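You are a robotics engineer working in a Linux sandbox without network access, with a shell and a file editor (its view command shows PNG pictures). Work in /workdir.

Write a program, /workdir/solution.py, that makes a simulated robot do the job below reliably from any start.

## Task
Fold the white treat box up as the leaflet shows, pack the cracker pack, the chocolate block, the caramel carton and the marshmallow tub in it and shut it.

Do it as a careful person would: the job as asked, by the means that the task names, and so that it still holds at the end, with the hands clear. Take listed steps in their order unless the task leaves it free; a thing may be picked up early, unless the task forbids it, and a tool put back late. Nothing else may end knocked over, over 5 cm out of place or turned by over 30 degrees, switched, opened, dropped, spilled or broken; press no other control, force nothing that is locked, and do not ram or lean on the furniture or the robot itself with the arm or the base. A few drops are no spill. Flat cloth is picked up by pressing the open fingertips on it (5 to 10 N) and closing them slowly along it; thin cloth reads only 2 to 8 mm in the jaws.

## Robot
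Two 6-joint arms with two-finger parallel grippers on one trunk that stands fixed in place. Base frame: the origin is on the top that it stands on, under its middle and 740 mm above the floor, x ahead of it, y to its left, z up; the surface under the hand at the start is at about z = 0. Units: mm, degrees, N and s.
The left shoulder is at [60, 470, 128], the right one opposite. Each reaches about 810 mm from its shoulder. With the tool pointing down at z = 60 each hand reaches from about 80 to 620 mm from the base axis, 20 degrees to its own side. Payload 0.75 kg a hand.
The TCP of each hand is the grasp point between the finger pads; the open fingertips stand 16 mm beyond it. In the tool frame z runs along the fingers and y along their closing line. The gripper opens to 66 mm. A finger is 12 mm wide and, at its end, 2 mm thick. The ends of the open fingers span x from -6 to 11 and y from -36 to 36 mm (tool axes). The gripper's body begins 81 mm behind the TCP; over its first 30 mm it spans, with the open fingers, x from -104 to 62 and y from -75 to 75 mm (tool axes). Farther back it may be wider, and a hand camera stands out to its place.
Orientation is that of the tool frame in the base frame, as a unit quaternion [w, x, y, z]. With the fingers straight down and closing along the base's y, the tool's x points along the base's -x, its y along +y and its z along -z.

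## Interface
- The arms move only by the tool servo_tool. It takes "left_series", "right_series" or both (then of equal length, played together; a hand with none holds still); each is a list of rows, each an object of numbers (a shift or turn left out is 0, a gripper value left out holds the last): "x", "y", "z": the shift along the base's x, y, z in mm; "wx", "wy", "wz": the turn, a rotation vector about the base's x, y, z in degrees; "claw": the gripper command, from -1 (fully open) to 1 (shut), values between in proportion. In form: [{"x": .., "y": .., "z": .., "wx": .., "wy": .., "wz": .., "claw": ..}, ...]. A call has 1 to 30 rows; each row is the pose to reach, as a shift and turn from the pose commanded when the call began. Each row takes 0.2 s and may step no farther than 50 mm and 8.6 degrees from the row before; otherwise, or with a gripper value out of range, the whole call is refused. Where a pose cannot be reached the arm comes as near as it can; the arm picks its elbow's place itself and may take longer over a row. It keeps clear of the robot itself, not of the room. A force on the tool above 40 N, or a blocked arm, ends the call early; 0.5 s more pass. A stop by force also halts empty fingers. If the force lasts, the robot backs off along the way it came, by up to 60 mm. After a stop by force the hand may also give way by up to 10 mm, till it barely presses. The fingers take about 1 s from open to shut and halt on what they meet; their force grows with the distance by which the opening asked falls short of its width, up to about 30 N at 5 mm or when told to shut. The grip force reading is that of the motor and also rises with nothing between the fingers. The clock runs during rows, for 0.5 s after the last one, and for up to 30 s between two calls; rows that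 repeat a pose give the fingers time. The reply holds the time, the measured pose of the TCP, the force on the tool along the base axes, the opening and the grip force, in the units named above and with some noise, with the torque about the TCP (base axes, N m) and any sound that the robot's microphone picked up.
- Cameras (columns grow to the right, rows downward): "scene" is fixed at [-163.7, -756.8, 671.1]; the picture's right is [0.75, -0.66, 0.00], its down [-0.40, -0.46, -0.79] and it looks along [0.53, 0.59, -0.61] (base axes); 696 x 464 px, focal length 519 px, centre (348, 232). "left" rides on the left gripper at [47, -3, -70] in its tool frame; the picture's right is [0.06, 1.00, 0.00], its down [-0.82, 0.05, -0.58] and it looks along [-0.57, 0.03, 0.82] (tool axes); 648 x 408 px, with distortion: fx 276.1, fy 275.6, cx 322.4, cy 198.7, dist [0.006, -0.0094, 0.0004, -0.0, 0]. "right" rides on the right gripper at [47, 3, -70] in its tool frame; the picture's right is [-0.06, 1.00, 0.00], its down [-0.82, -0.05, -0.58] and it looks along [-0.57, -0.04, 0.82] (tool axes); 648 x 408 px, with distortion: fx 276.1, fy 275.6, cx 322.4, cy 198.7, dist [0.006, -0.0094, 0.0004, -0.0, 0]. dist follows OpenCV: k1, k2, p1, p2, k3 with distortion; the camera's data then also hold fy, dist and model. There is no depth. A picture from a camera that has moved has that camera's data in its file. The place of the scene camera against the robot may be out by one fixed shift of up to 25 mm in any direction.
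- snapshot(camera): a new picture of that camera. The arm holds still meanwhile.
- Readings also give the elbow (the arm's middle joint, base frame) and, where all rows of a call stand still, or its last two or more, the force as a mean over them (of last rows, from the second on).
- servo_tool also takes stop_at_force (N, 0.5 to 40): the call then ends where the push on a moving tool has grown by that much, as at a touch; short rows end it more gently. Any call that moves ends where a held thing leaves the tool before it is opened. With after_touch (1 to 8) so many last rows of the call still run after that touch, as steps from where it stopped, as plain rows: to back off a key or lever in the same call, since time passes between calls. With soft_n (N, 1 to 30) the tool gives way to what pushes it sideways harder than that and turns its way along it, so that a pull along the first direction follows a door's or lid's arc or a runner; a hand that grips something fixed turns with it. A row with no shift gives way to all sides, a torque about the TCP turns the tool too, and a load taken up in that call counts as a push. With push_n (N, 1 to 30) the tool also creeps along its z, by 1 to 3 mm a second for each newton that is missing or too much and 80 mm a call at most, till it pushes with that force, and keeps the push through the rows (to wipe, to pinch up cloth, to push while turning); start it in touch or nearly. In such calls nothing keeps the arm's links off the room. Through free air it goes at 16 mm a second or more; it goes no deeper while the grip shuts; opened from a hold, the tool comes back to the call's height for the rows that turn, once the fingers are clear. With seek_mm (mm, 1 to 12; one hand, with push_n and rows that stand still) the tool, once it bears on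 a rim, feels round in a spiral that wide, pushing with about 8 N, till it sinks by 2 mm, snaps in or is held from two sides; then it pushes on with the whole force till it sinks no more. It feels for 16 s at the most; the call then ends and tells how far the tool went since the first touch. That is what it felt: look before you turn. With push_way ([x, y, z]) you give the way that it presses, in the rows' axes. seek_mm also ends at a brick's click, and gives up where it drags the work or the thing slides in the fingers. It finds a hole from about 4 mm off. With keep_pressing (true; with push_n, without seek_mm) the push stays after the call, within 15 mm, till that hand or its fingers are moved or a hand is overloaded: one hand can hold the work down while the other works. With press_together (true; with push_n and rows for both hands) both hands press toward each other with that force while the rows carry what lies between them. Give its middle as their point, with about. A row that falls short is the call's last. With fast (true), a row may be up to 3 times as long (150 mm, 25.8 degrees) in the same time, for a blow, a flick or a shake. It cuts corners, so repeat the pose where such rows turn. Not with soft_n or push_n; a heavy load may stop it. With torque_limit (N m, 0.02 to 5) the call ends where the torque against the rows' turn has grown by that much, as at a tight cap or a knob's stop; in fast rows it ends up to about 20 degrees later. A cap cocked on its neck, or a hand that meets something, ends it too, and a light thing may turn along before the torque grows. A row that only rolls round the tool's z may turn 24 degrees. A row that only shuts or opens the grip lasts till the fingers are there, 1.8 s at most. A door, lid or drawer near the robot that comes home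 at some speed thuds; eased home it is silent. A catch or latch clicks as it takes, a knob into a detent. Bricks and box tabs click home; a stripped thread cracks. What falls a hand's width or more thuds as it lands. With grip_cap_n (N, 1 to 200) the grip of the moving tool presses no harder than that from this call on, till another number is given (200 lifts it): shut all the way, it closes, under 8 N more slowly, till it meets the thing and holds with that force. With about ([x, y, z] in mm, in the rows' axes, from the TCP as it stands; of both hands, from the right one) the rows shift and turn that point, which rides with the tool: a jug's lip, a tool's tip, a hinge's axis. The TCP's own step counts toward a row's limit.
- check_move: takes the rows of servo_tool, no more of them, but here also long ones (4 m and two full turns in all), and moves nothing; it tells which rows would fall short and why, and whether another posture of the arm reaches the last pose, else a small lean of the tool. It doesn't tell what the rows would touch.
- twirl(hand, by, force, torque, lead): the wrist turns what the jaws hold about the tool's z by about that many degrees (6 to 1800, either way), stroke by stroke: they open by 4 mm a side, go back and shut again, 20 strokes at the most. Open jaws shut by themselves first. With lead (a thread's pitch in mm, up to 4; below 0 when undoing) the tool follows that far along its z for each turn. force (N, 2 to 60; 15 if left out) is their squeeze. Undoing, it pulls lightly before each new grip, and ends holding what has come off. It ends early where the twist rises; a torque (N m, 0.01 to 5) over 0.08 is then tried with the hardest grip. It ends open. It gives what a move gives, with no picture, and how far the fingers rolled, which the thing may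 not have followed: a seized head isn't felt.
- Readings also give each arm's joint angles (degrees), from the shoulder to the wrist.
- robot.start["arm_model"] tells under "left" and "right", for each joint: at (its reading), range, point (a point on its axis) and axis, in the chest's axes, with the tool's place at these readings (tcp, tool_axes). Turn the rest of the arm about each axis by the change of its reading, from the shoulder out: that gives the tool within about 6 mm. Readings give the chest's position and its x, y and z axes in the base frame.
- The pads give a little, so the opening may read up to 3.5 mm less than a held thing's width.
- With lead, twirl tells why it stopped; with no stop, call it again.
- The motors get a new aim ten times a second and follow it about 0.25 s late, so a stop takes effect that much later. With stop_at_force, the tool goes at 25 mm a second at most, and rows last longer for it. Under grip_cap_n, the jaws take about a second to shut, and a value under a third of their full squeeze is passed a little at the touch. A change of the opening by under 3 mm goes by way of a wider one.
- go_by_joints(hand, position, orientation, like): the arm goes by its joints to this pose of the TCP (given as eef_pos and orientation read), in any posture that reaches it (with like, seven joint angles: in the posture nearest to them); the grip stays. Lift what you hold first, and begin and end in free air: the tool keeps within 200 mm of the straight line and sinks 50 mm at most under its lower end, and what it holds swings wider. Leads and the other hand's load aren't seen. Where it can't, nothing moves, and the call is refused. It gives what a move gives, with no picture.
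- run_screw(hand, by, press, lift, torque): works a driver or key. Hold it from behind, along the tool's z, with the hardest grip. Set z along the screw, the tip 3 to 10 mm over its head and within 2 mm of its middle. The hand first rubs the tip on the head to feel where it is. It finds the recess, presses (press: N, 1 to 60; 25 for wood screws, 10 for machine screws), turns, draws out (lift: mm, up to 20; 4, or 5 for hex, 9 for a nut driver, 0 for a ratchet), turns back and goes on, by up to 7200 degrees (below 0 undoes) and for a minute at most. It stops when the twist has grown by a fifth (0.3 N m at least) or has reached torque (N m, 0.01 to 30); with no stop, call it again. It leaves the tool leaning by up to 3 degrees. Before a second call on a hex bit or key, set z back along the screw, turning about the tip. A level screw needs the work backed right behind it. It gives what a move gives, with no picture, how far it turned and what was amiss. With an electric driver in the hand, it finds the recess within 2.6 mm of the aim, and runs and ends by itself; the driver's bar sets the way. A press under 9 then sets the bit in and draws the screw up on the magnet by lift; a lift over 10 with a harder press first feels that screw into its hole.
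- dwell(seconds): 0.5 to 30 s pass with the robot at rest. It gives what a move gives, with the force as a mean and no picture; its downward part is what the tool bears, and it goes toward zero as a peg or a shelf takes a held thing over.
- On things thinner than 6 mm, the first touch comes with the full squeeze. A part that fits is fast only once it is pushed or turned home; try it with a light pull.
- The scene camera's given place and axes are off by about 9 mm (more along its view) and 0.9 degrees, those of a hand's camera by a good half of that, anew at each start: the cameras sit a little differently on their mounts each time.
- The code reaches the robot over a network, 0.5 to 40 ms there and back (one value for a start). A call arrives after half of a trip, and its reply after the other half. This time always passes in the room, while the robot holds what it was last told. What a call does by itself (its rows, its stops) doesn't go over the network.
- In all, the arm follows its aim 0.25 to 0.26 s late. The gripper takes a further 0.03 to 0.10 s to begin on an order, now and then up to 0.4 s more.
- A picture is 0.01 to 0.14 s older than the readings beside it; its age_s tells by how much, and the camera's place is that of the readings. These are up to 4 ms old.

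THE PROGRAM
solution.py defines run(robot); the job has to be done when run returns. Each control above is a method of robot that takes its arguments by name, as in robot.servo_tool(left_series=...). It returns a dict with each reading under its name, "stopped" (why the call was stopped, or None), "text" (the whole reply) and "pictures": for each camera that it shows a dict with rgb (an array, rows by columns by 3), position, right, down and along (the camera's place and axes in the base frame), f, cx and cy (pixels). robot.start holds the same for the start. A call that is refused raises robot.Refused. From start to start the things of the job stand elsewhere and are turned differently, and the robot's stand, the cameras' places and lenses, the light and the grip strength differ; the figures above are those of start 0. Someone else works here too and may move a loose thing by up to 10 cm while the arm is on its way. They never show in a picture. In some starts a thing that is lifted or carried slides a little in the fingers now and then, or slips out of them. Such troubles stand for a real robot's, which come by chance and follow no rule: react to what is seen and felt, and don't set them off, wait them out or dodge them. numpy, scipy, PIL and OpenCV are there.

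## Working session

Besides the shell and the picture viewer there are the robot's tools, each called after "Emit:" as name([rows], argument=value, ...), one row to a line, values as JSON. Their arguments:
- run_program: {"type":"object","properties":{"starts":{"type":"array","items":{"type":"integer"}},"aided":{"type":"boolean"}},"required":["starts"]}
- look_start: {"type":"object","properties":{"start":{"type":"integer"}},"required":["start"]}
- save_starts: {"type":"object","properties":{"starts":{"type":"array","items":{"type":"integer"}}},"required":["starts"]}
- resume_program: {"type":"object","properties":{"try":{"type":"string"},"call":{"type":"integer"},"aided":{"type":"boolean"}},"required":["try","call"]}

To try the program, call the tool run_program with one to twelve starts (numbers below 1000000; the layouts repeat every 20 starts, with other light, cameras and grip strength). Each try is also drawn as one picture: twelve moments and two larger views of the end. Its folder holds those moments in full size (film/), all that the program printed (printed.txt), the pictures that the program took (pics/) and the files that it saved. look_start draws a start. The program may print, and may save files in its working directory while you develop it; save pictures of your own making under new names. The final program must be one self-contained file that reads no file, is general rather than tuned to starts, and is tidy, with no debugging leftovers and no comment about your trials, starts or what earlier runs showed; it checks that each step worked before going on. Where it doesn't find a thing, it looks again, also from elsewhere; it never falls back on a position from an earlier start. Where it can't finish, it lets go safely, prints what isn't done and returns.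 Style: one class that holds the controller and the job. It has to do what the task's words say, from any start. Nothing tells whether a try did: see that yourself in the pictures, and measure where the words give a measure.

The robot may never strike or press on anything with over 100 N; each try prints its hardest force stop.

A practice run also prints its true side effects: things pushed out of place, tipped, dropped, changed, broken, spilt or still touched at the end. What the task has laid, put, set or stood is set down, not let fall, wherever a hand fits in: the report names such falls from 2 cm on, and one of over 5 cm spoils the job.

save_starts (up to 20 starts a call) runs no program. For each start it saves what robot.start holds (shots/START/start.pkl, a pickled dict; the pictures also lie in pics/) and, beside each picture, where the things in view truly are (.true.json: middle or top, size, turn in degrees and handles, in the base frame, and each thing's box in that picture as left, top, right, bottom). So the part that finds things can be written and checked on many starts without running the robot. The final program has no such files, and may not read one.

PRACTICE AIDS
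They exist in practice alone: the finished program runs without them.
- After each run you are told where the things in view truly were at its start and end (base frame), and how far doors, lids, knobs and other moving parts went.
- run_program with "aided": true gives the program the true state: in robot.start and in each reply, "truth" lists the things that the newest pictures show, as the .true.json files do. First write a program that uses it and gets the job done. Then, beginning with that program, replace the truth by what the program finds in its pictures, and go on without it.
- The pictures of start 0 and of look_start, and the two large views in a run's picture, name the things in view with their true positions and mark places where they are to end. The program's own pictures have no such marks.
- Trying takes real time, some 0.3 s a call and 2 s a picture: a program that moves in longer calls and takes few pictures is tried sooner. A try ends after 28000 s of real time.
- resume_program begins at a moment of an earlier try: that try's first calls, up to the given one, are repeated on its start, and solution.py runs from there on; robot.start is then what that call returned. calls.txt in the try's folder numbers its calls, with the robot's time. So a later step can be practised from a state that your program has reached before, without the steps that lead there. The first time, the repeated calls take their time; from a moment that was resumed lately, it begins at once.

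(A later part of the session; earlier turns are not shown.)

View /workdir/tmp/a.png

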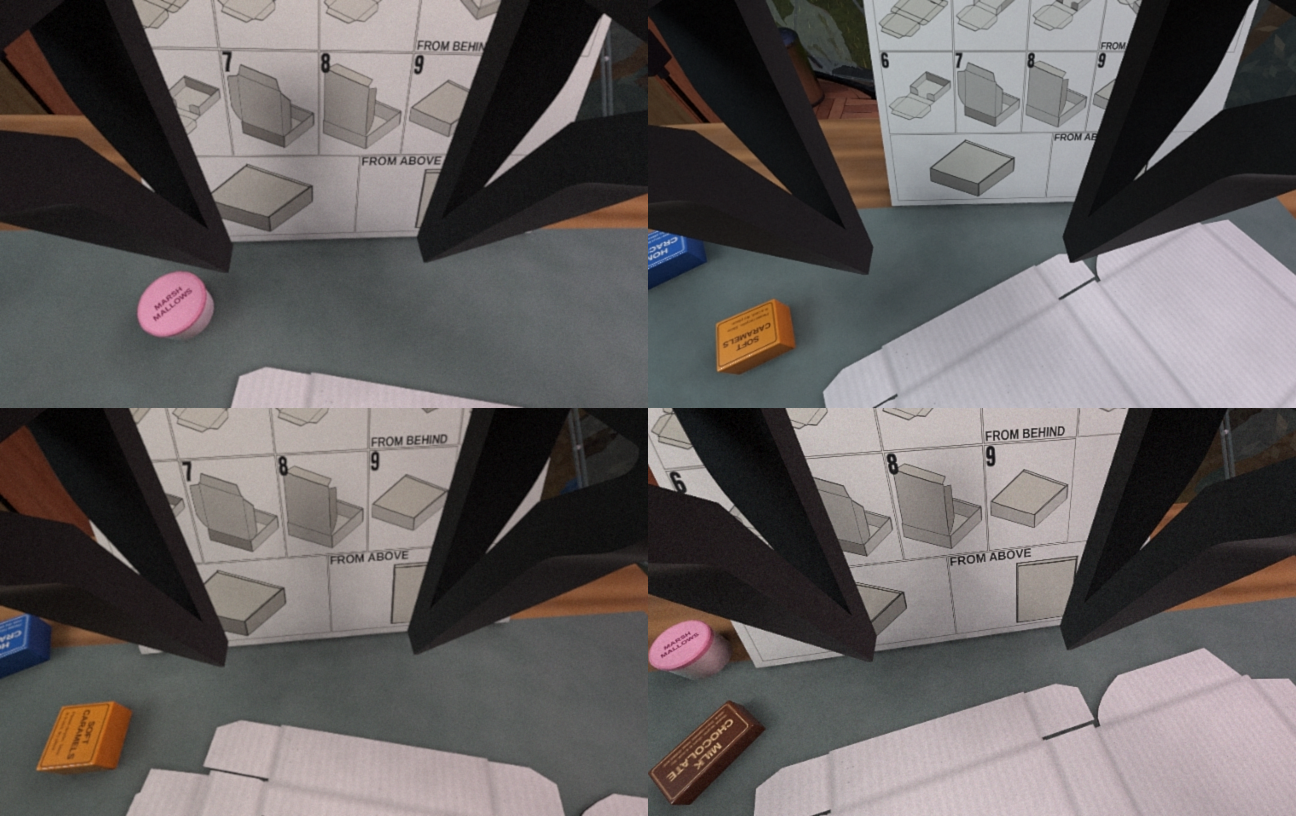

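```bash
cd /workdir; cat > tmp/tab2.py <<'E'
import json,pickle,numpy as np
from collections import defaultdict
D=defaultdict(list)
for i in range(20):
    th={}
    for c in ('scene','left','right'):
        for t in json.load(open(f'shots/{i}/pics/000_{c}.true.json'))['things']:
            th[t['name']]=t
    b=th['white treat box']; a=np.radians(b['yaw']+180); R=np.array([[np.cos(a),-np.sin(a),0],[np.sin(a),np.cos(a),0],[0,0,1]]); c=np.array(b['centre'])*[1,1,0]
    for n,t in th.items():
        if n.startswith('white'):
            for k in ('centre','pivot','top'):
                if k in t: D[n,k].append((np.array(t[k])-c)@R)
            if 'handles' in t: D[n,'h'].append((np.array(t['handles'][0])-c)@R)
            if 'axis' in t: D[n,'axis'].append(np.array(t['axis'])@R); D[n,'so'].append(t['shut_open'])
    if 'box leaflet' in th: print(i,th['box leaflet'])
for k in sorted(D): print(k,len(D[k]),np.mean(D[k],0).round(1))
E
python3 tmp/tab2.py
```

```text
1 {'name': 'box leaflet', 'centre': [532.0, -169.0, 133.0], 'size': [420.0, 193.0, 265.0], 'yaw': -89.0, 'tilt': 0, 'foot_top_z': [0.0, 265.0], 'box': [34, 166, 519, 416]}
4 {'name': 'box leaflet', 'centre': [595.0, -262.0, 133.0], 'size': [420.0, 193.0, 265.0], 'yaw': -92.0, 'tilt': 0, 'foot_top_z': [0.0, 265.0], 'box': [158, 166, 568, 416]}
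5 {'name': 'box leaflet', 'centre': [592.0, -92.0, 133.0], 'size': [420.0, 193.0, 265.0], 'yaw': -90.0, 'tilt': 0, 'foot_top_z': [0.0, 265.0], 'box': [35, 194, 495, 416]}
7 {'name': 'box leaflet', 'centre': [584.0, -186.0, 133.0], 'size': [420.0, 193.0, 265.0], 'yaw': -88.0, 'tilt': 0, 'foot_top_z': [0.0, 265.0], 'box': [97, 162, 559, 415]}
9 {'name': 'box leaflet', 'centre': [539.0, -232.0, 133.0], 'size': [420.0, 193.0, 265.0], 'yaw': -88.0, 'tilt': 0, 'foot_top_z': [0.0, 265.0], 'box': [146, 148, 662, 416]}
12 {'name': 'box leaflet', 'centre': [542.0, -151.0, 133.0], 'size': [420.0, 193.0, 265.0], 'yaw': -92.0, 'tilt': 0, 'foot_top_z': [0.0, 265.0], 'box': [121, 220, 510, 416]}
13 {'name': 'box leaflet', 'centre': [536.0, -223.0, 133.0], 'size': [420.0, 193.0, 265.0], 'yaw': -86.0, 'tilt': 0, 'foot_top_z': [0.0, 265.0], 'box': [51, 130, 644, 414]}
15 {'name': 'box leaflet', 'centre': [583.0, -272.0, 133.0], 'size': [420.0, 193.0, 265.0], 'yaw': -91.0, 'tilt': 0, 'foot_top_z': [0.0, 265.0], 'box': [36, 179, 508, 416]}
16 {'name': 'box leaflet', 'centre': [537.0, -152.0, 133.0], 'size': [420.0, 193.0, 265.0], 'yaw': -89.0, 'tilt': 0, 'foot_top_z': [0.0, 265.0], 'box': [160, 165, 543, 416]}
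17 {'name': 'box leaflet', 'centre': [581.0, -240.0, 133.0], 'size': [420.0, 193.0, 265.0], 'yaw': -90.0, 'tilt': 0, 'foot_top_z': [0.0, 265.0], 'box': [136, 193, 536, 416]}
18 {'name': 'box leaflet', 'centre': [593.0, -103.0, 133.0], 'size': [420.0, 193.0, 265.0], 'yaw': -88.0, 'tilt': 0, 'foot_top_z': [0.0, 265.0], 'box': [147, 203, 514, 416]}
('white treat box', 'centre') 20 [0. 0. 2.]
('white treat box back wall', 'axis') 16 [-1.  0.  0.]
('white treat box back wall', 'centre') 16 [   0.  -120.8    2. ]
('white treat box back wall', 'pivot') 16 [ -0.1 -96.7   2. ]
('white treat box back wall', 'so') 16 [90.  0.]
('white treat box front wall', 'axis') 17 [ 1. -0.  0.]
('white treat box front wall', 'centre') 17 [ -0.  120.8   2. ]
('white treat box front wall', 'pivot') 17 [ 0.  96.5  2. ]
('white treat box front wall', 'so') 17 [90.  0.]
('white treat box inner wall', 'axis') 17 [ 1. -0.  0.]
('white treat box inner wall', 'centre') 17 [-1.000e-01  1.749e+02  2.000e+00]
('white treat box inner wall', 'h') 17 [  0.  190.6   2. ]
('white treat box inner wall', 'pivot') 17 [1.000e-01 1.513e+02 2.000e+00]
('white treat box inner wall', 'so') 17 [90.  0.]
('white treat box inside', 'top') 20 [ 0.  -1.9  3. ]
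('white treat box left back ear', 'axis') 17 [-1.  0.  0.]
('white treat box left back ear', 'centre') 17 [ 115.5 -120.3    2. ]
('white treat box left back ear', 'h') 17 [ 105.7 -140.6    2. ]
('white treat box left back ear', 'pivot') 17 [116.2 -93.4   2. ]
('white treat box left back ear', 'so') 17 [90.  0.]
('white treat box left front ear', 'axis') 17 [ 1. -0.  0.]
('white treat box left front ear', 'centre') 17 [115.5 122.3   2. ]
('white treat box left front ear', 'h') 17 [105.8 145.2   2. ]
('white treat box left front ear', 'pivot') 17 [116.3  93.1   2. ]
('white treat box left front ear', 'so') 17 [90.  0.]
('white treat box left lid wing', 'axis') 3 [ 0. -1.  0.]
('white treat box left lid wing', 'centre') 3 [ 106.6 -239.2    2. ]
('white treat box left lid wing', 'h') 3 [ 120.  -249.9    2. ]
('white treat box left lid wing', 'pivot') 3 [  87.6 -236.3    2. ]
('white treat box left lid wing', 'so') 3 [90.  0.]
('white treat box left side', 'axis') 18 [-0. -1.  0.]
('white treat box left side', 'centre') 18 [115.5  -0.    2. ]
('white treat box left side', 'pivot') 18 [91.4 -0.1  2. ]
('white treat box left side', 'so') 18 [90.  0.]
('white treat box lid', 'axis') 2 [-1. -0.  0.]
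('white treat box lid', 'centre') 2 [   1.1 -236.     2. ]
('white treat box lid', 'pivot') 2 [   0.9 -144.4    2. ]
('white treat box lid', 'so') 2 [90.  0.]
('white treat box lid flap', 'axis') 1 [-1. -0.  0.]
('white treat box lid flap', 'centre') 1 [   3.1 -347.     2. ]
('white treat box lid flap', 'h') 1 [   3.3 -359.     2. ]
('white treat box lid flap', 'pivot') 1 [   2.7 -327.     2. ]
('white treat box lid flap', 'so') 1 [90.  0.]
('white treat box right back ear', 'axis') 3 [-1.  0.  0.]
('white treat box right back ear', 'centre') 3 [-116.  -119.8    2. ]
('white treat box right back ear', 'h') 3 [-111.7 -140.3    2. ]
('white treat box right back ear', 'pivot') 3 [-116.2  -93.2    2. ]
('white treat box right back ear', 'so') 3 [90.  0.]
('white treat box right front ear', 'axis') 14 [ 1. -0.  0.]
('white treat box right front ear', 'centre') 14 [-115.4  122.5    2. ]
('white treat box right front ear', 'h') 14 [-111.2  145.2    2. ]
('white treat box right front ear', 'pivot') 14 [-116.2   93.4    2. ]
('white treat box right front ear', 'so') 14 [90.  0.]
('white treat box right side', 'axis') 14 [0. 1. 0.]
('white treat box right side', 'centre') 14 [-1.157e+02  1.000e-01  2.000e+00]
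('white treat box right side', 'pivot') 14 [-91.5  -0.1   2. ]
('white treat box right side', 'so') 14 [90.  0.]
('white treat box wall top', 'axis') 17 [ 1. -0.  0.]
('white treat box wall top', 'centre') 17 [1.000e-01 1.481e+02 2.000e+00]
('white treat box wall top', 'pivot') 17 [1.000e-01 1.444e+02 2.000e+00]
('white treat box wall top', 'so') 17 [90.  0.]
```

```bash
cd /workdir; mkdir -p dev; cat > dev/base0.py <<'E'
import numpy as np, pickle, time, cv2
from scipy.spatial.transform import Rotation as Rot
def rv(v): return Rot.from_rotvec(np.radians(np.asarray(v,float))).as_matrix()
def vr(R): return np.degrees(Rot.from_matrix(R).as_rotvec())
def q2R(q): return Rot.from_quat([q[1],q[2],q[3],q[0]]).as_matrix()
def unit(v): v=np.asarray(v,float); return v/np.linalg.norm(v)
DOWN=np.diag([-1.,1,-1])
def frame(z,x):
    z=unit(z); x=np.asarray(x,float); x=unit(x-z*(x@z)); return np.column_stack([x,np.cross(z,x),z])
class B:
    def __init__(s,robot):
        s.r=robot; s.last=robot.start; s.log=[]; s.keep('start',robot.start)
        s.aim={h:s.pose(h) for h in ('left','right')}
    def keep(s,tag,r):
        d={k:v for k,v in r.items() if k!='text'}; d['tag']=tag; d['aim']=dict(getattr(s,'aim',{})); s.log.append(d)
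        if 'left_eef_pos' in r: s.last=r
    def save(s): pickle.dump(s.log,open('log.pkl','wb'))
    def pose(s,h): return np.array(s.last[h+'_eef_pos']),q2R(s.last[h+'_orientation'])
    def move(s,step=35,turn=8,hold=0,claw=None,**kw):
        goals={h:kw.pop(h) for h in ('left','right') if h in kw}
        n=1
        for h,(p,R) in goals.items():
            n=max(n,int(np.ceil(np.linalg.norm(p-s.aim[h][0])/step)),int(np.ceil(np.linalg.norm(vr(R@s.aim[h][1].T))/turn)))
        a0=dict(s.aim); fr=[min(1,(i+1)/n) for i in range(n+hold)]
        for k in range(0,len(fr),30):
            args={}; new={}
            for h,(p,R) in goals.items():
                rows=[]
                for f in fr[k:k+30]:
                    pp=a0[h][0]+(p-a0[h][0])*f; RR=rv(vr(R@a0[h][1].T)*f)@a0[h][1]
                    d=pp-s.aim[h][0]; w=vr(RR@s.aim[h][1].T)
                    row=dict(zip(('x','y','z','wx','wy','wz'),map(float,[*d,*w])))
                    if claw and h in claw: row['claw']=claw[h]
                    rows.append(row)
                args[h+'_series']=rows; new[h]=(pp,RR)
            t=time.time(); r=s.r.servo_tool(**args,**kw); s.aim.update(new); s.keep('move',r)
            for h in goals:
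                p,R=s.pose(h); print(h,'aim',s.aim[h][0].round(1),'off',(p-s.aim[h][0]).round(1),vr(R@s.aim[h][1].T).round(1),'F',r[h+'_force'],'w',r[h+'_grip_width'],r['stopped'],list(r.get('pictures',{})),round(time.time()-t,1))
        return r
    def snap(s,c):
        r=s.r.snapshot(camera=c); s.keep('snap',r); return r
E
cat > dev/e1.py <<'E'
def run(robot):
    b=B(robot)
    try:
        A=np.array
        r=b.move(right=(A([330,-200,300.]),rv([0,-50,0])@DOWN)); print(r['text']); print(r.keys())
        r=b.snap('right'); print(r['text'][:1500]); print(r.keys())
        b.move(right=(A([430,-130,330.]),rv([0,-60,0])@DOWN)); b.snap('right')
        b.move(right=(A([430,-270,330.]),rv([0,-60,0])@DOWN)); b.snap('right')
        b.move(right=(A([250,-200,280.]),rv([0,15,0])@DOWN)); b.snap('right')
        b.move(right=(A([250,-400,280.]),rv([0,15,0])@DOWN)); b.snap('right')
        b.move(right=(A([280,-100,200.]),rv([0,15,0])@DOWN)); b.snap('right')
        # look at the other gripper
        b.move(right=(A([300,-120,120.]),DOWN),left=(A([300,20,170.]),frame([0,-1,-.1],[0,0,-1]))); b.snap('left'); b.snap('scene')
        b.move(right=(A([300,-120,120.]),rv([0,0,90])@DOWN)); b.snap('left')
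        b.move(right=(A([300,-120,120.]),rv([0,0,90])@DOWN),claw={'right':1},hold=5); b.snap('left'); b.snap('right')
    finally: b.save()
E
cat dev/base0.py dev/e1.py > solution.py
```

```text
(no output)
```

Emit:
run_program(starts=[0], aided=true)

```text
start 0: the program ran to its end; ended at 20 s after 20 calls; force stops 0; side effects: none; picture: runs/002_start0/film.png
truly, at the start (base frame, mm): white treat box middle [325.0, -200.0, 2.0], turned -178.0 degrees; cracker pack middle [333.0, 206.0, 15.0], turned -112.0 degrees; white treat box inside top [325.0, -202.0, 3.0], turned -178.0 degrees; chocolate block middle [180.0, 76.0, 10.0], turned -125.0 degrees; caramel carton middle [356.0, 88.0, 15.0], turned 95.0 degrees; marshmallow tub middle [500.0, 114.0, 18.0], turned -9.0 degrees; white treat box front wall middle [321.0, -79.0, 2.0], turned to -0.0 degrees (shut 90.0, open 0.0); white treat box wall top middle [320.0, -52.0, 2.0], turned to -0.0 degrees (shut 90.0, open 0.0); white treat box inner wall middle [319.0, -25.0, 2.0], turned to 0.0 degrees (shut 90.0, open 0.0); white treat box left front ear middle [436.0, -74.0, 2.0], turned to -0.0 degrees (shut 90.0, open 0.0); white treat box left side middle [440.0, -196.0, 2.0], turned to 0.0 degrees (shut 90.0, open 0.0); white treat box right front ear middle [205.0, -81.0, 2.0], turned to -0.0 degrees (shut 90.0, open 0.0); white treat box right side middle [209.0, -204.0, 2.0], turned to 0.0 degrees (shut 90.0, open 0.0); coconut collar middle [350.0, 340.0, 15.0], turned -90.0 degrees; white treat box back wall middle [328.0, -321.0, 2.0], turned to -0.0 degrees (shut 90.0, open 0.0); top shoot middle [460.0, 377.0, 29.0], turned -90.0 degrees
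truly, at the end (base frame, mm): white treat box middle [325.0, -200.0, 2.0], turned -178.0 degrees; cracker pack middle [333.0, 206.0, 15.0], turned -112.0 degrees; chocolate block middle [180.0, 76.0, 10.0], turned -125.0 degrees; caramel carton middle [356.0, 88.0, 15.0], turned 95.0 degrees; white treat box front wall middle [321.0, -79.0, 2.0], turned to -0.0 degrees (shut 90.0, open 0.0); white treat box wall top middle [320.0, -52.0, 2.0], turned to -0.0 degrees (shut 90.0, open 0.0); white treat box inner wall middle [319.0, -25.0, 2.0], turned to 0.0 degrees (shut 90.0, open 0.0); white treat box right front ear middle [205.0, -81.0, 2.0], turned to -0.0 degrees (shut 90.0, open 0.0); white treat box right side middle [209.0, -204.0, 2.0], turned to 0.0 degrees (shut 90.0, open 0.0); white treat box left front ear middle [436.0, -74.0, 2.0], turned to -0.0 degrees (shut 90.0, open 0.0); white treat box left side middle [440.0, -196.0, 2.0], turned to 0.0 degrees (shut 90.0, open 0.0); white treat box back wall middle [328.0, -321.0, 2.0], turned to -0.0 degrees (shut 90.0, open 0.0); white treat box right back ear middle [213.0, -324.0, 2.0], turned to 0.0 degrees (shut 90.0, open 0.0); white treat box left back ear middle [444.0, -317.0, 2.0], turned to 0.0 degrees (shut 90.0, open 0.0); box leaflet middle [585.0, -242.0, 133.0], turned -87.0 degrees; white treat box lid middle [332.0, -436.0, 2.0], turned to 0.0 degrees (shut 90.0, open 0.0)
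truly, parts that move: white treat box front wall turns from 90 (shut) to 0 (open) degrees: -0 at the start, -0 to -0 on the way, -0 at the end; white treat box wall top turns from 90 (shut) to 0 (open) degrees: -0 at the start, -0 to -0 on the way, -0 at the end; white treat box inner wall turns from 90 (shut) to 0 (open) degrees: 0 at the start, 0 to 0 on the way, 0 at the end; white treat box left front ear turns from 90 (shut) to 0 (open) degrees: -0 at the start, -0 to -0 on the way, -0 at the end; white treat box left side turns from 90 (shut) to 0 (open) degrees: 0 at the start, 0 to 0 on the way, 0 at the end; white treat box right front ear turns from 90 (shut) to 0 (open) degrees: -0 at the start, -0 to -0 on the way, -0 at the end; white treat box right side turns from 90 (shut) to 0 (open) degrees: 0 at the start, 0 to 0 on the way, 0 at the end; white treat box back wall turns from 90 (shut) to 0 (open) degrees: -0 at the start, -0 to -0 on the way, -0 at the end
right aim [ 330. -200.  300.] off [ 1.7  1.8 -2.1] [-0.5  0.6  0.4] F [3.4, 9.0, 3.1] w 66.0 None [] 0.9
t: 2.0
left_eef_pos: [383.1, 163.4, 204.9]
left_orientation: [-0.006, 0.002, 1.0, 0.006]
left_force: [-5.2, 4.7, -3.7]
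left_torque: [-0.24, -0.23, 0.0]
left_grip_width: 66.0
left_finger_force: 0.2
left_joint angles: [43.5, 17.9, 0.0, 70.3, 0.0, 92.7, 43.2]
left_elbow: [168.0, 368.1, 394.9]
right_eef_pos: [331.7, -198.2, 297.9]
right_orientation: [0.418, -0.005, 0.908, -0.002]
right_force: [3.4, 9.0, 3.1]
right_torque: [-0.11, 0.19, -0.2]
right_grip_width: 66.0
right_finger_force: 0.1
right_joint angles: [66.2, -11.8, 0.0, 102.9, -47.1, 71.4, 74.2]
right_elbow: [59.0, -473.1, 433.9]
right joints allow a turn about the tool's z of: [100.0, -250.0]
chest position: [-0.1, 0.1, 128.0]
chest axes: [[1.0, 0.0, 0.0], [0.0, 1.0, 0.0], [0.0, 0.0, 1.0]]
dict_keys(['stopped', 'text', 't', 'left_eef_pos', 'left_orientation', 'left_force', 'left_torque', 'left_grip_width', 'left_finger_force', 'left_joint angles', 'left_elbow', 'right_eef_pos', 'right_orientation', 'right_force', 'right_torque', 'right_grip_width', 'right_finger_force', 'right_joint angles', 'right_elbow', "right joints allow a turn about the tool's z of", 'chest position', 'chest axes', 'truth', 'pictures'])
taken
dict_keys(['stopped', 'text', 'taken', 'truth', 'pictures'])
right aim [ 430. -130.  330.] off [-2.   0.  -1.9] [-0.3  0.3  0.6] F [-4.5, -8.5, -4.4] w 66.0 None [] 0.7
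right aim [ 430. -270.  330.] off [ 2.9  4.  -1.5] [-0.2  0.3  0.4] F [5.7, 6.5, 3.8] w 66.0 None [] 0.6
right aim [ 250. -200.  280.] off [-0.4 -1.1  2.2] [ 0.  -0.6  0.1] F [-6.0, -6.9, -5.7] w 66.0 None [] 1.1
right aim [ 250. -400.  280.] off [3.6 3.4 2.9] [ 0.5  0.1 -0.3] F [7.6, 2.3, 2.8] w 66.0 None [] 0.8
right aim [ 280. -100.  200.] off [ 0.  -2.  -1.4] [-0.4 -0.2 -0.1] F [-7.0, -9.3, -5.0] w 66.0 None [] 1.1
left aim [300.  20. 170.] off [-3.3  2.7 -1.4] [ 0.5  0.6 -0.7] F [-6.7, 5.7, 1.6] w 66.0 None [] 1.6
right aim [ 300. -120.  120.] off [ 0.6 -0.9 -5.3] [-0.5  0.6 -0.2] F [8.1, 11.2, -0.3] w 66.0 None [] 1.6
right aim [ 300. -120.  120.] off [-2.6 -2.6 -2.1] [-0.9  1.5 -0.2] F [-3.0, -3.7, -3.8] w 66.0 None [] 1.3
right aim [ 300. -120.  120.] off [-1.9 -2.6 -1.5] [-0.6  1.8  0. ] F [-2.3, -2.3, -2.7] w 0.0 None [] 1.0
```

```bash
cd /workdir; ls runs runs/002_start0 runs/002_start0/*/; cat runs/002_start0/calls.txt | cut -c1-200 | head; cat > dev/mont.py <<'E'
import sys,cv2,numpy as np
# mont.py out cols scale [r] files...
out=sys.argv[1]; cols=int(sys.argv[2]); sc=float(sys.argv[3]); fs=sys.argv[4:]
rot=fs[0]=='r'
if rot: fs=fs[1:]
ims=[]
for f in fs:
    im=cv2.imread(f)
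    if rot and 'scene' not in f: im=im[::-1,::-1].copy()
    im=cv2.resize(im,None,fx=sc,fy=sc,interpolation=cv2.INTER_AREA if sc<1 else cv2.INTER_CUBIC)
    cv2.putText(im,f.split('/')[-1][:-4],(4,14),0,.45,(0,255,255),1); ims.append(im)
H=max(i.shape[0] for i in ims);W=max(i.shape[1] for i in ims)
ims=[cv2.copyMakeBorder(i,0,H-i.shape[0],0,W-i.shape[1],0) for i in ims]
while len(ims)%cols: ims.append(ims[0]*0)
cv2.imwrite(out,np.vstack([np.hstack(ims[k:k+cols]) for k in range(0,len(ims),cols)]))
E
python3 dev/mont.py tmp/a.png 2 1 r $(ls runs/002_start0/pics/*.png | sed -n 4,9p); python3 dev/mont.py tmp/b.png 2 1 $(ls runs/002_start0/pics/*.png | sed -n 10,15p)
```

```text
runs:
002_start0

runs/002_start0:
calls.txt
film
film.png
log.pkl
pics
printed.txt
solution.py

runs/002_start0/film/:
00_0s.png
01_0s.png
02_7s.png
03_7s.png
04_15s.png
05_15s.png
06_15s.png
07_15s.png
08_20s.png
09_20s.png
10_20s.png
11_20s.png

runs/002_start0/pics/:
000_left.json
000_left.png
000_right.json
000_right.png
000_scene.json
000_scene.png
002_right.json
002_right.png
004_right.json
004_right.png
006_right.json
006_right.png
009_right.json
009_right.png
011_right.json
011_right.png
013_right.json
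013_right.png
016_left.json
016_left.png
017_scene.json
017_scene.png
019_left.json
019_left.png
022_left.json
022_left.png
023_right.json
023_right.png
1 2.0 s servo_tool
2 2.0 s snapshot
3 3.3 s servo_tool
4 3.3 s snapshot
5 4.7 s servo_tool
6 4.7 s snapshot
7 7.2 s servo_tool
8 7.2 s snapshot
9 8.9 s servo_tool
10 8.9 s snapshot
```

View /workdir/tmp/a.png

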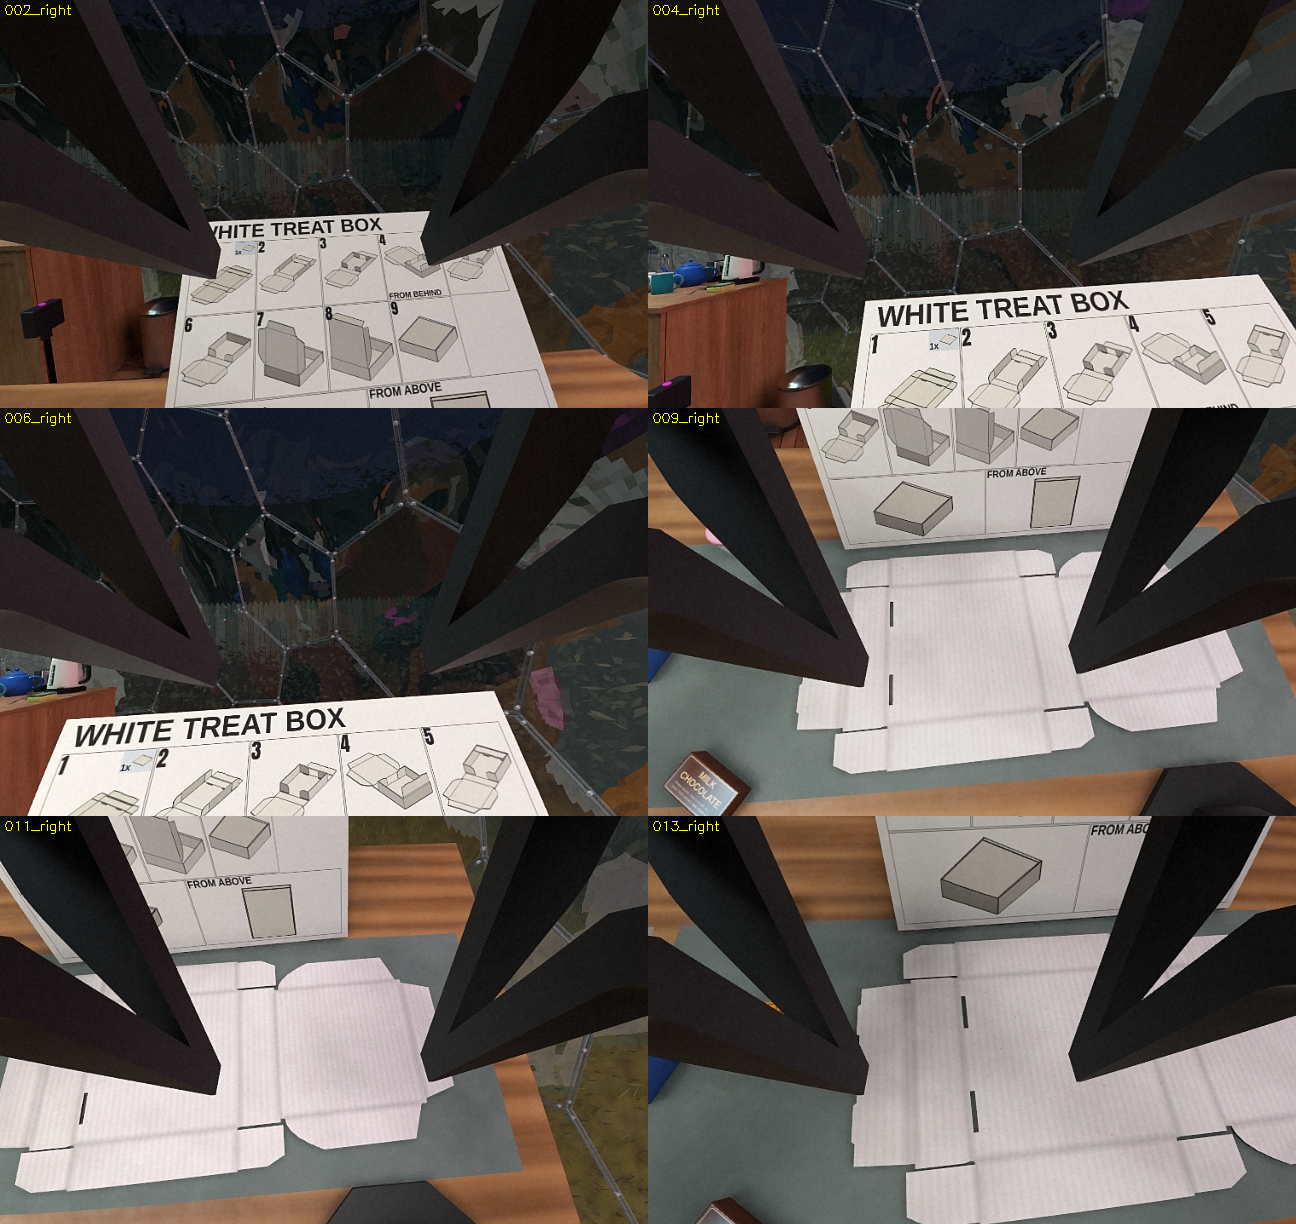

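View /workdir/tmp/b.png

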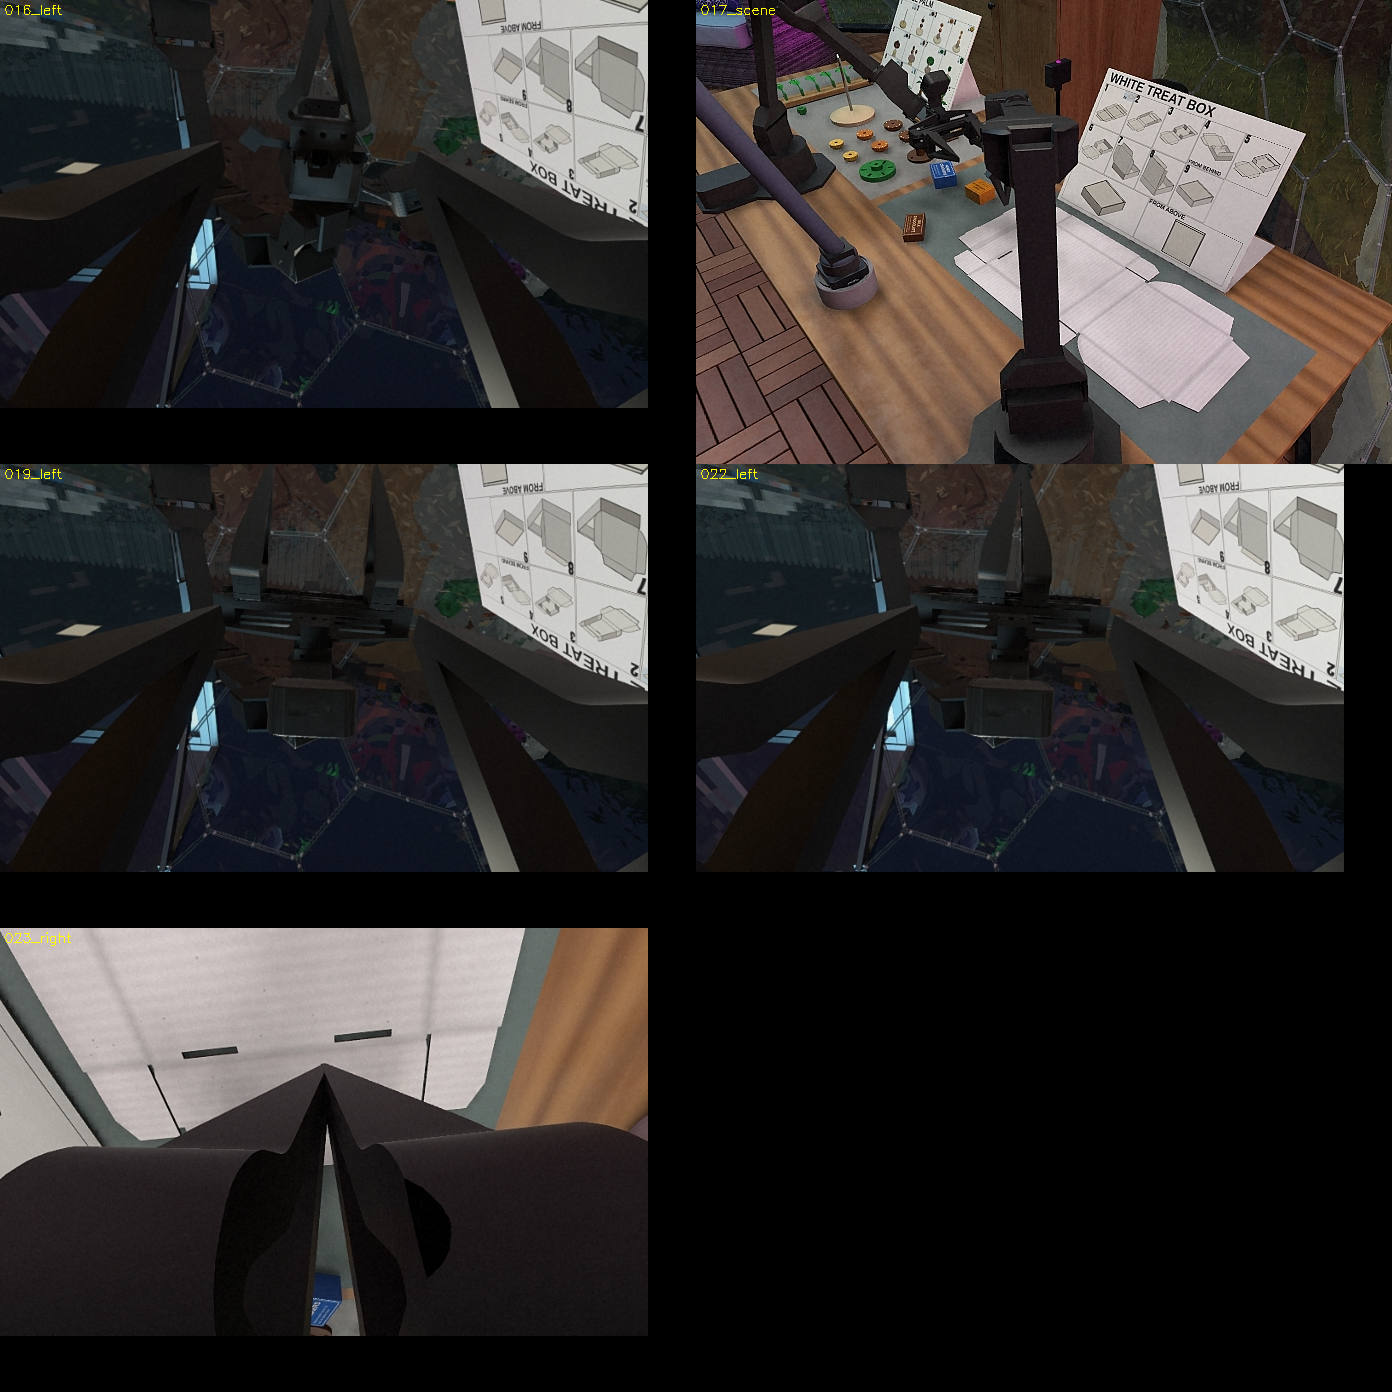

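View /workdir/runs/002_start0/film.png

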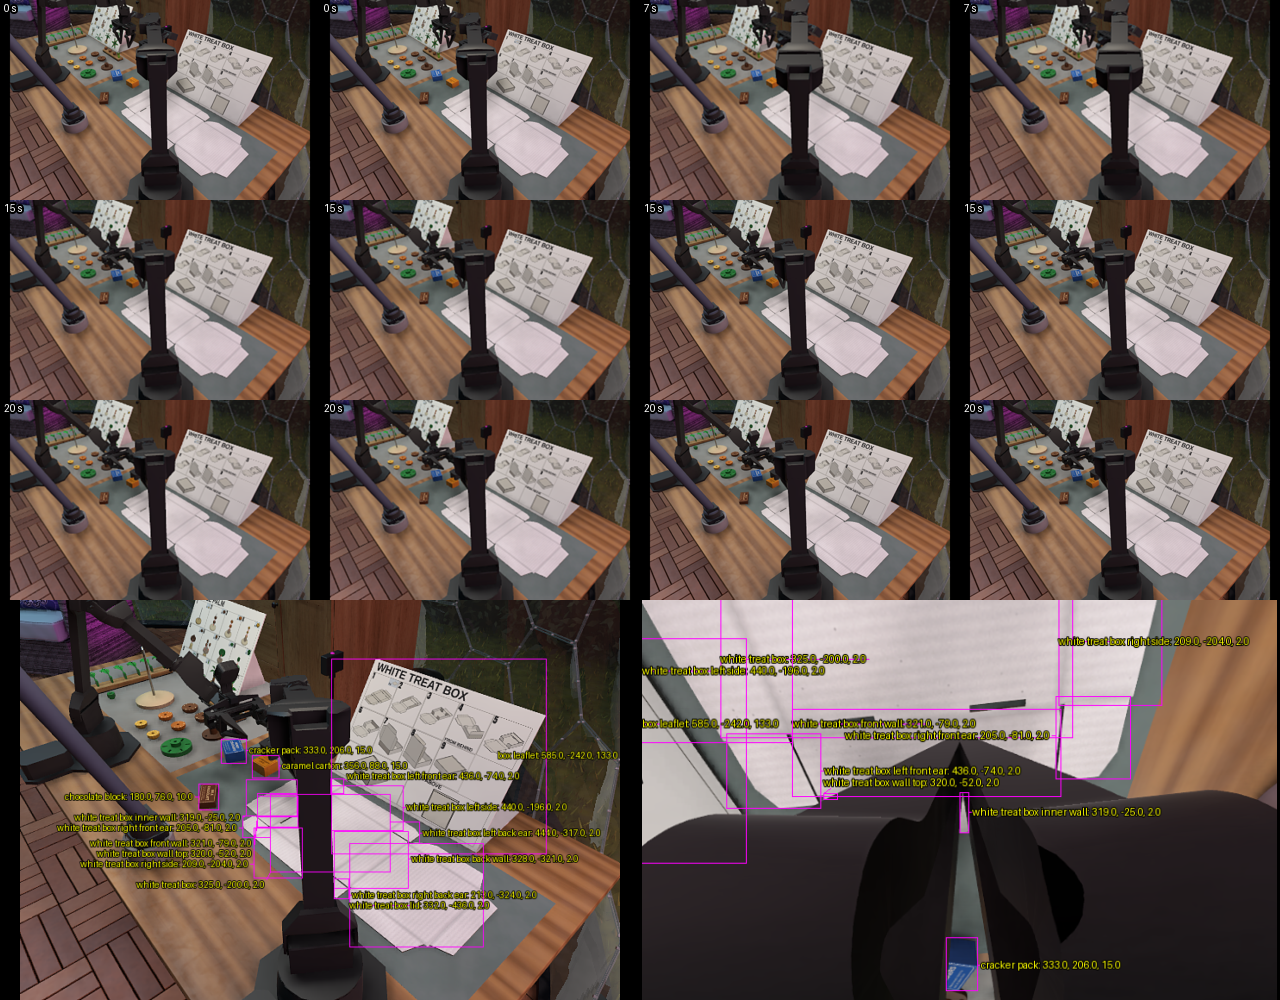

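```bash
cd /workdir; cat > dev/kin.py <<'E'
import numpy as np, pickle
from scipy.spatial.transform import Rotation as Rot
from base0 import rv,vr,q2R,unit,frame,DOWN
s=pickle.load(open('/workdir/shots/0/start.pkl','rb'))
if __name__=='__main__':
  np.set_printoptions(precision=3,suppress=True)
  for st in (0,3,8):
    s=pickle.load(open(f'/workdir/shots/{st}/start.pkl','rb'))
    for h in ('left','right'):
        m=s['arm_model'][h]; P=np.array(m['point']); A=np.array(m['axis']); R=np.eye(3); t=np.zeros(3)
        for j in range(7):
            if j==2: continue
            p=R@P[j]+t; a=R@A[j]; print(h,j,p,a)
            Q=rv(unit(a)*-m['at'][j]); R=Q@R; t=Q@(t-p)+p
        print(R@m['tcp']+t,(R@np.array(m['tool_axes']).T).ravel())
E
cd dev; python3 kin.py
```

```text
left 0 [ 60. 470. -48.] [ 0.  0. -1.]
left 1 [ 60. 470.   0.] [0. 1. 0.]
left 3 [119.608 470.003 300.041] [ 0.  1. -0.]
left 4 [119.58  470.019 500.031] [-0. -0. -1.]
left 5 [119.617 470.028 600.024] [ 0.  1. -0.]
left 6 [119.649 470.025 704.739] [-0. -0. -1.]
[119.595 470.052 799.752] [ 1.     0.001 -0.001 -0.001  1.     0.     0.001  0.     1.   ]
right 0 [  60. -470.  -48.] [0. 0. 1.]
right 1 [  60. -470.    0.] [-0.  1.  0.]
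right 3 [ 119.574 -469.983  300.007] [-0.  1.  0.]
right 4 [ 119.477 -470.023  500.011] [-0.  0.  1.]
right 5 [ 119.529 -469.973  600.02 ] [-0.  1.  0.]
right 6 [ 119.581 -469.968  704.736] [-0. -0.  1.]
[ 119.42  -469.945  799.748] [ 1.    -0.001 -0.001  0.001  1.    -0.     0.001 -0.     1.   ]
left 0 [ 60. 470. -48.] [ 0.  0. -1.]
left 1 [ 60. 470.   0.] [0. 1. 0.]
left 3 [119.562 470.01  300.019] [ 0.  1. -0.]
left 4 [119.531 469.968 500.025] [ 0.  0. -1.]
left 5 [119.52  470.047 599.977] [0. 1. 0.]
left 6 [119.513 470.041 704.69 ] [ 0.  0. -1.]
[119.454 469.954 799.7  ] [ 1.     0.001 -0.001 -0.001  1.    -0.     0.001  0.     1.   ]
right 0 [  60. -470.  -48.] [0. 0. 1.]
right 1 [  60. -470.    0.] [-0.  1.  0.]
right 3 [ 119.481 -470.019  300.029] [-0.  1.  0.]
right 4 [ 119.407 -470.019  500.054] [0. 0. 1.]
right 5 [ 119.488 -470.008  600.101] [0. 1. 0.]
right 6 [ 119.552 -470.041  704.813] [ 0. -0.  1.]
[ 119.503 -469.984  799.822] [ 1.    -0.001 -0.001  0.001  1.    -0.     0.001  0.     1.   ]
left 0 [ 60. 470. -48.] [ 0.  0. -1.]
left 1 [ 60. 470.   0.] [0. 1. 0.]
left 3 [119.571 470.01  299.991] [0. 1. 0.]
left 4 [119.561 469.969 500.034] [-0.  0. -1.]
left 5 [119.603 469.948 600.003] [0. 1. 0.]
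left 6 [119.613 469.955 704.715] [-0. -0. -1.]
[119.571 469.98  799.726] [ 1.     0.001 -0.001 -0.001  1.     0.     0.001 -0.     1.   ]
right 0 [  60. -470.  -48.] [0. 0. 1.]
right 1 [  60. -470.    0.] [-0.  1.  0.]
right 3 [ 119.588 -470.044  300.048] [-0.  1. -0.]
right 4 [ 119.59  -470.041  500.083] [0. 0. 1.]
right 5 [ 119.638 -469.985  600.051] [-0.  1.  0.]
right 6 [ 119.624 -470.023  704.762] [0. 0. 1.]
[ 119.547 -469.985  799.771] [ 1.    -0.001 -0.001  0.001  1.     0.     0.001 -0.     1.   ]
```

```bash
cd /workdir; cat >> dev/base0.py <<'E'
SH={'left':np.array([60.,470,128]),'right':np.array([60.,-470,128])}
SG={'left':-1,'right':1}
LO=np.array([-175,-104,2,-175,-105,-175.]); HI=np.array([175,70,178,175,126,175.])
def Rz(a): return rv([0,0,a])
def Ry(a): return rv([0,a,0])
def Rx(a): return rv([a,0,0])
def fk(h,q,full=False):
    s=SG[h]; R0=Rz(s*q[0]); R1=R0@Ry(q[1]); e=SH[h]+R1@[59.55,0,300]; R2=R1@Ry(q[2]); w=e+R2@[0,0,300]
    R3=R2@Rz(s*q[3]); R4=R3@Ry(q[4]); R=R4@Rz(s*q[5]); p=w+R@[0,0,199.75]
    if full: return p,R,np.array([SH[h],SH[h],e,w,w,w]),np.array([s*R0[:,2],R1[:,1],R2[:,1],s*R3[:,2],R4[:,1],s*R[:,2]])
    return p,R
def ik(h,p,R):
    s=SG[h]; w=p-R[:,2]*199.75-SH[h]; a=np.degrees(np.arctan2(w[1],w[0])); r=np.hypot(w[0],w[1]); d=np.linalg.norm(w)
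    L=np.hypot(59.55,300); o=np.degrees(np.arctan2(59.55,300))
    if d>L+300: return None
    b=np.degrees(np.arccos((L*L+d*d-9e4)/(2*L*d))); g=np.degrees(np.arccos((d*d-L*L-9e4)/(600*L)))
    q1=np.degrees(np.arctan2(r,w[2]))-b-o; q2=g+o
    M=(Rz(a)@Ry(q1+q2)).T@R
    q4=np.degrees(np.arccos(np.clip(M[2,2],-1,1))); q3=np.degrees(np.arctan2(M[1,2],M[0,2])); q5=np.degrees(np.arctan2(M[2,1],-M[2,0]))
    return np.array([s*a,q1,q2,s*q3,q4,s*q5])
def ok(h,p,R,m=8):
    q=ik(h,p,R); return q is not None and (q>LO+m).all() and (q<HI-m).all() and q[2]>30 and q[4]>20
E
cat > dev/e2.py <<'E'
def run(robot):
    b=B(robot); A=np.array; rng=np.random.default_rng(0)
    try:
        c=A([t for t in robot.start['truth'] if t['name']=='white treat box'][0]['centre'])
        b.move(left=(A([300,330,260.]),DOWN),right=(A([300,-330,260.]),DOWN))
        for h in ('right','left'):
            n=0
            while n<26:
                yaw=-SG[h]*-1*rng.uniform(-40,170); R=rv(A([*rng.uniform(-35,35,2),0]))@Rz(yaw)@DOWN
                look=R@A([-.25,0,.97]); d=rng.uniform(170,300)
                if look[2]>-.7: continue
                cam=c+A([*rng.uniform(-70,70,2),0])-look*d; p=cam-R@[47,0,-70]
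                if p[2]<90 or not ok(h,p,R) or not 150<p[0]<330 or not 150<(p-R[:,2]*200)[0]<360: continue
                b.move(**{h:(p,R)},hold=1); b.snap(h); n+=1
            b.move(**{h:(A([300,-330*SG[h],260.]),DOWN)})
    finally: b.save()
E
cat dev/base0.py dev/e2.py > solution.py
```

```text
(no output)
```

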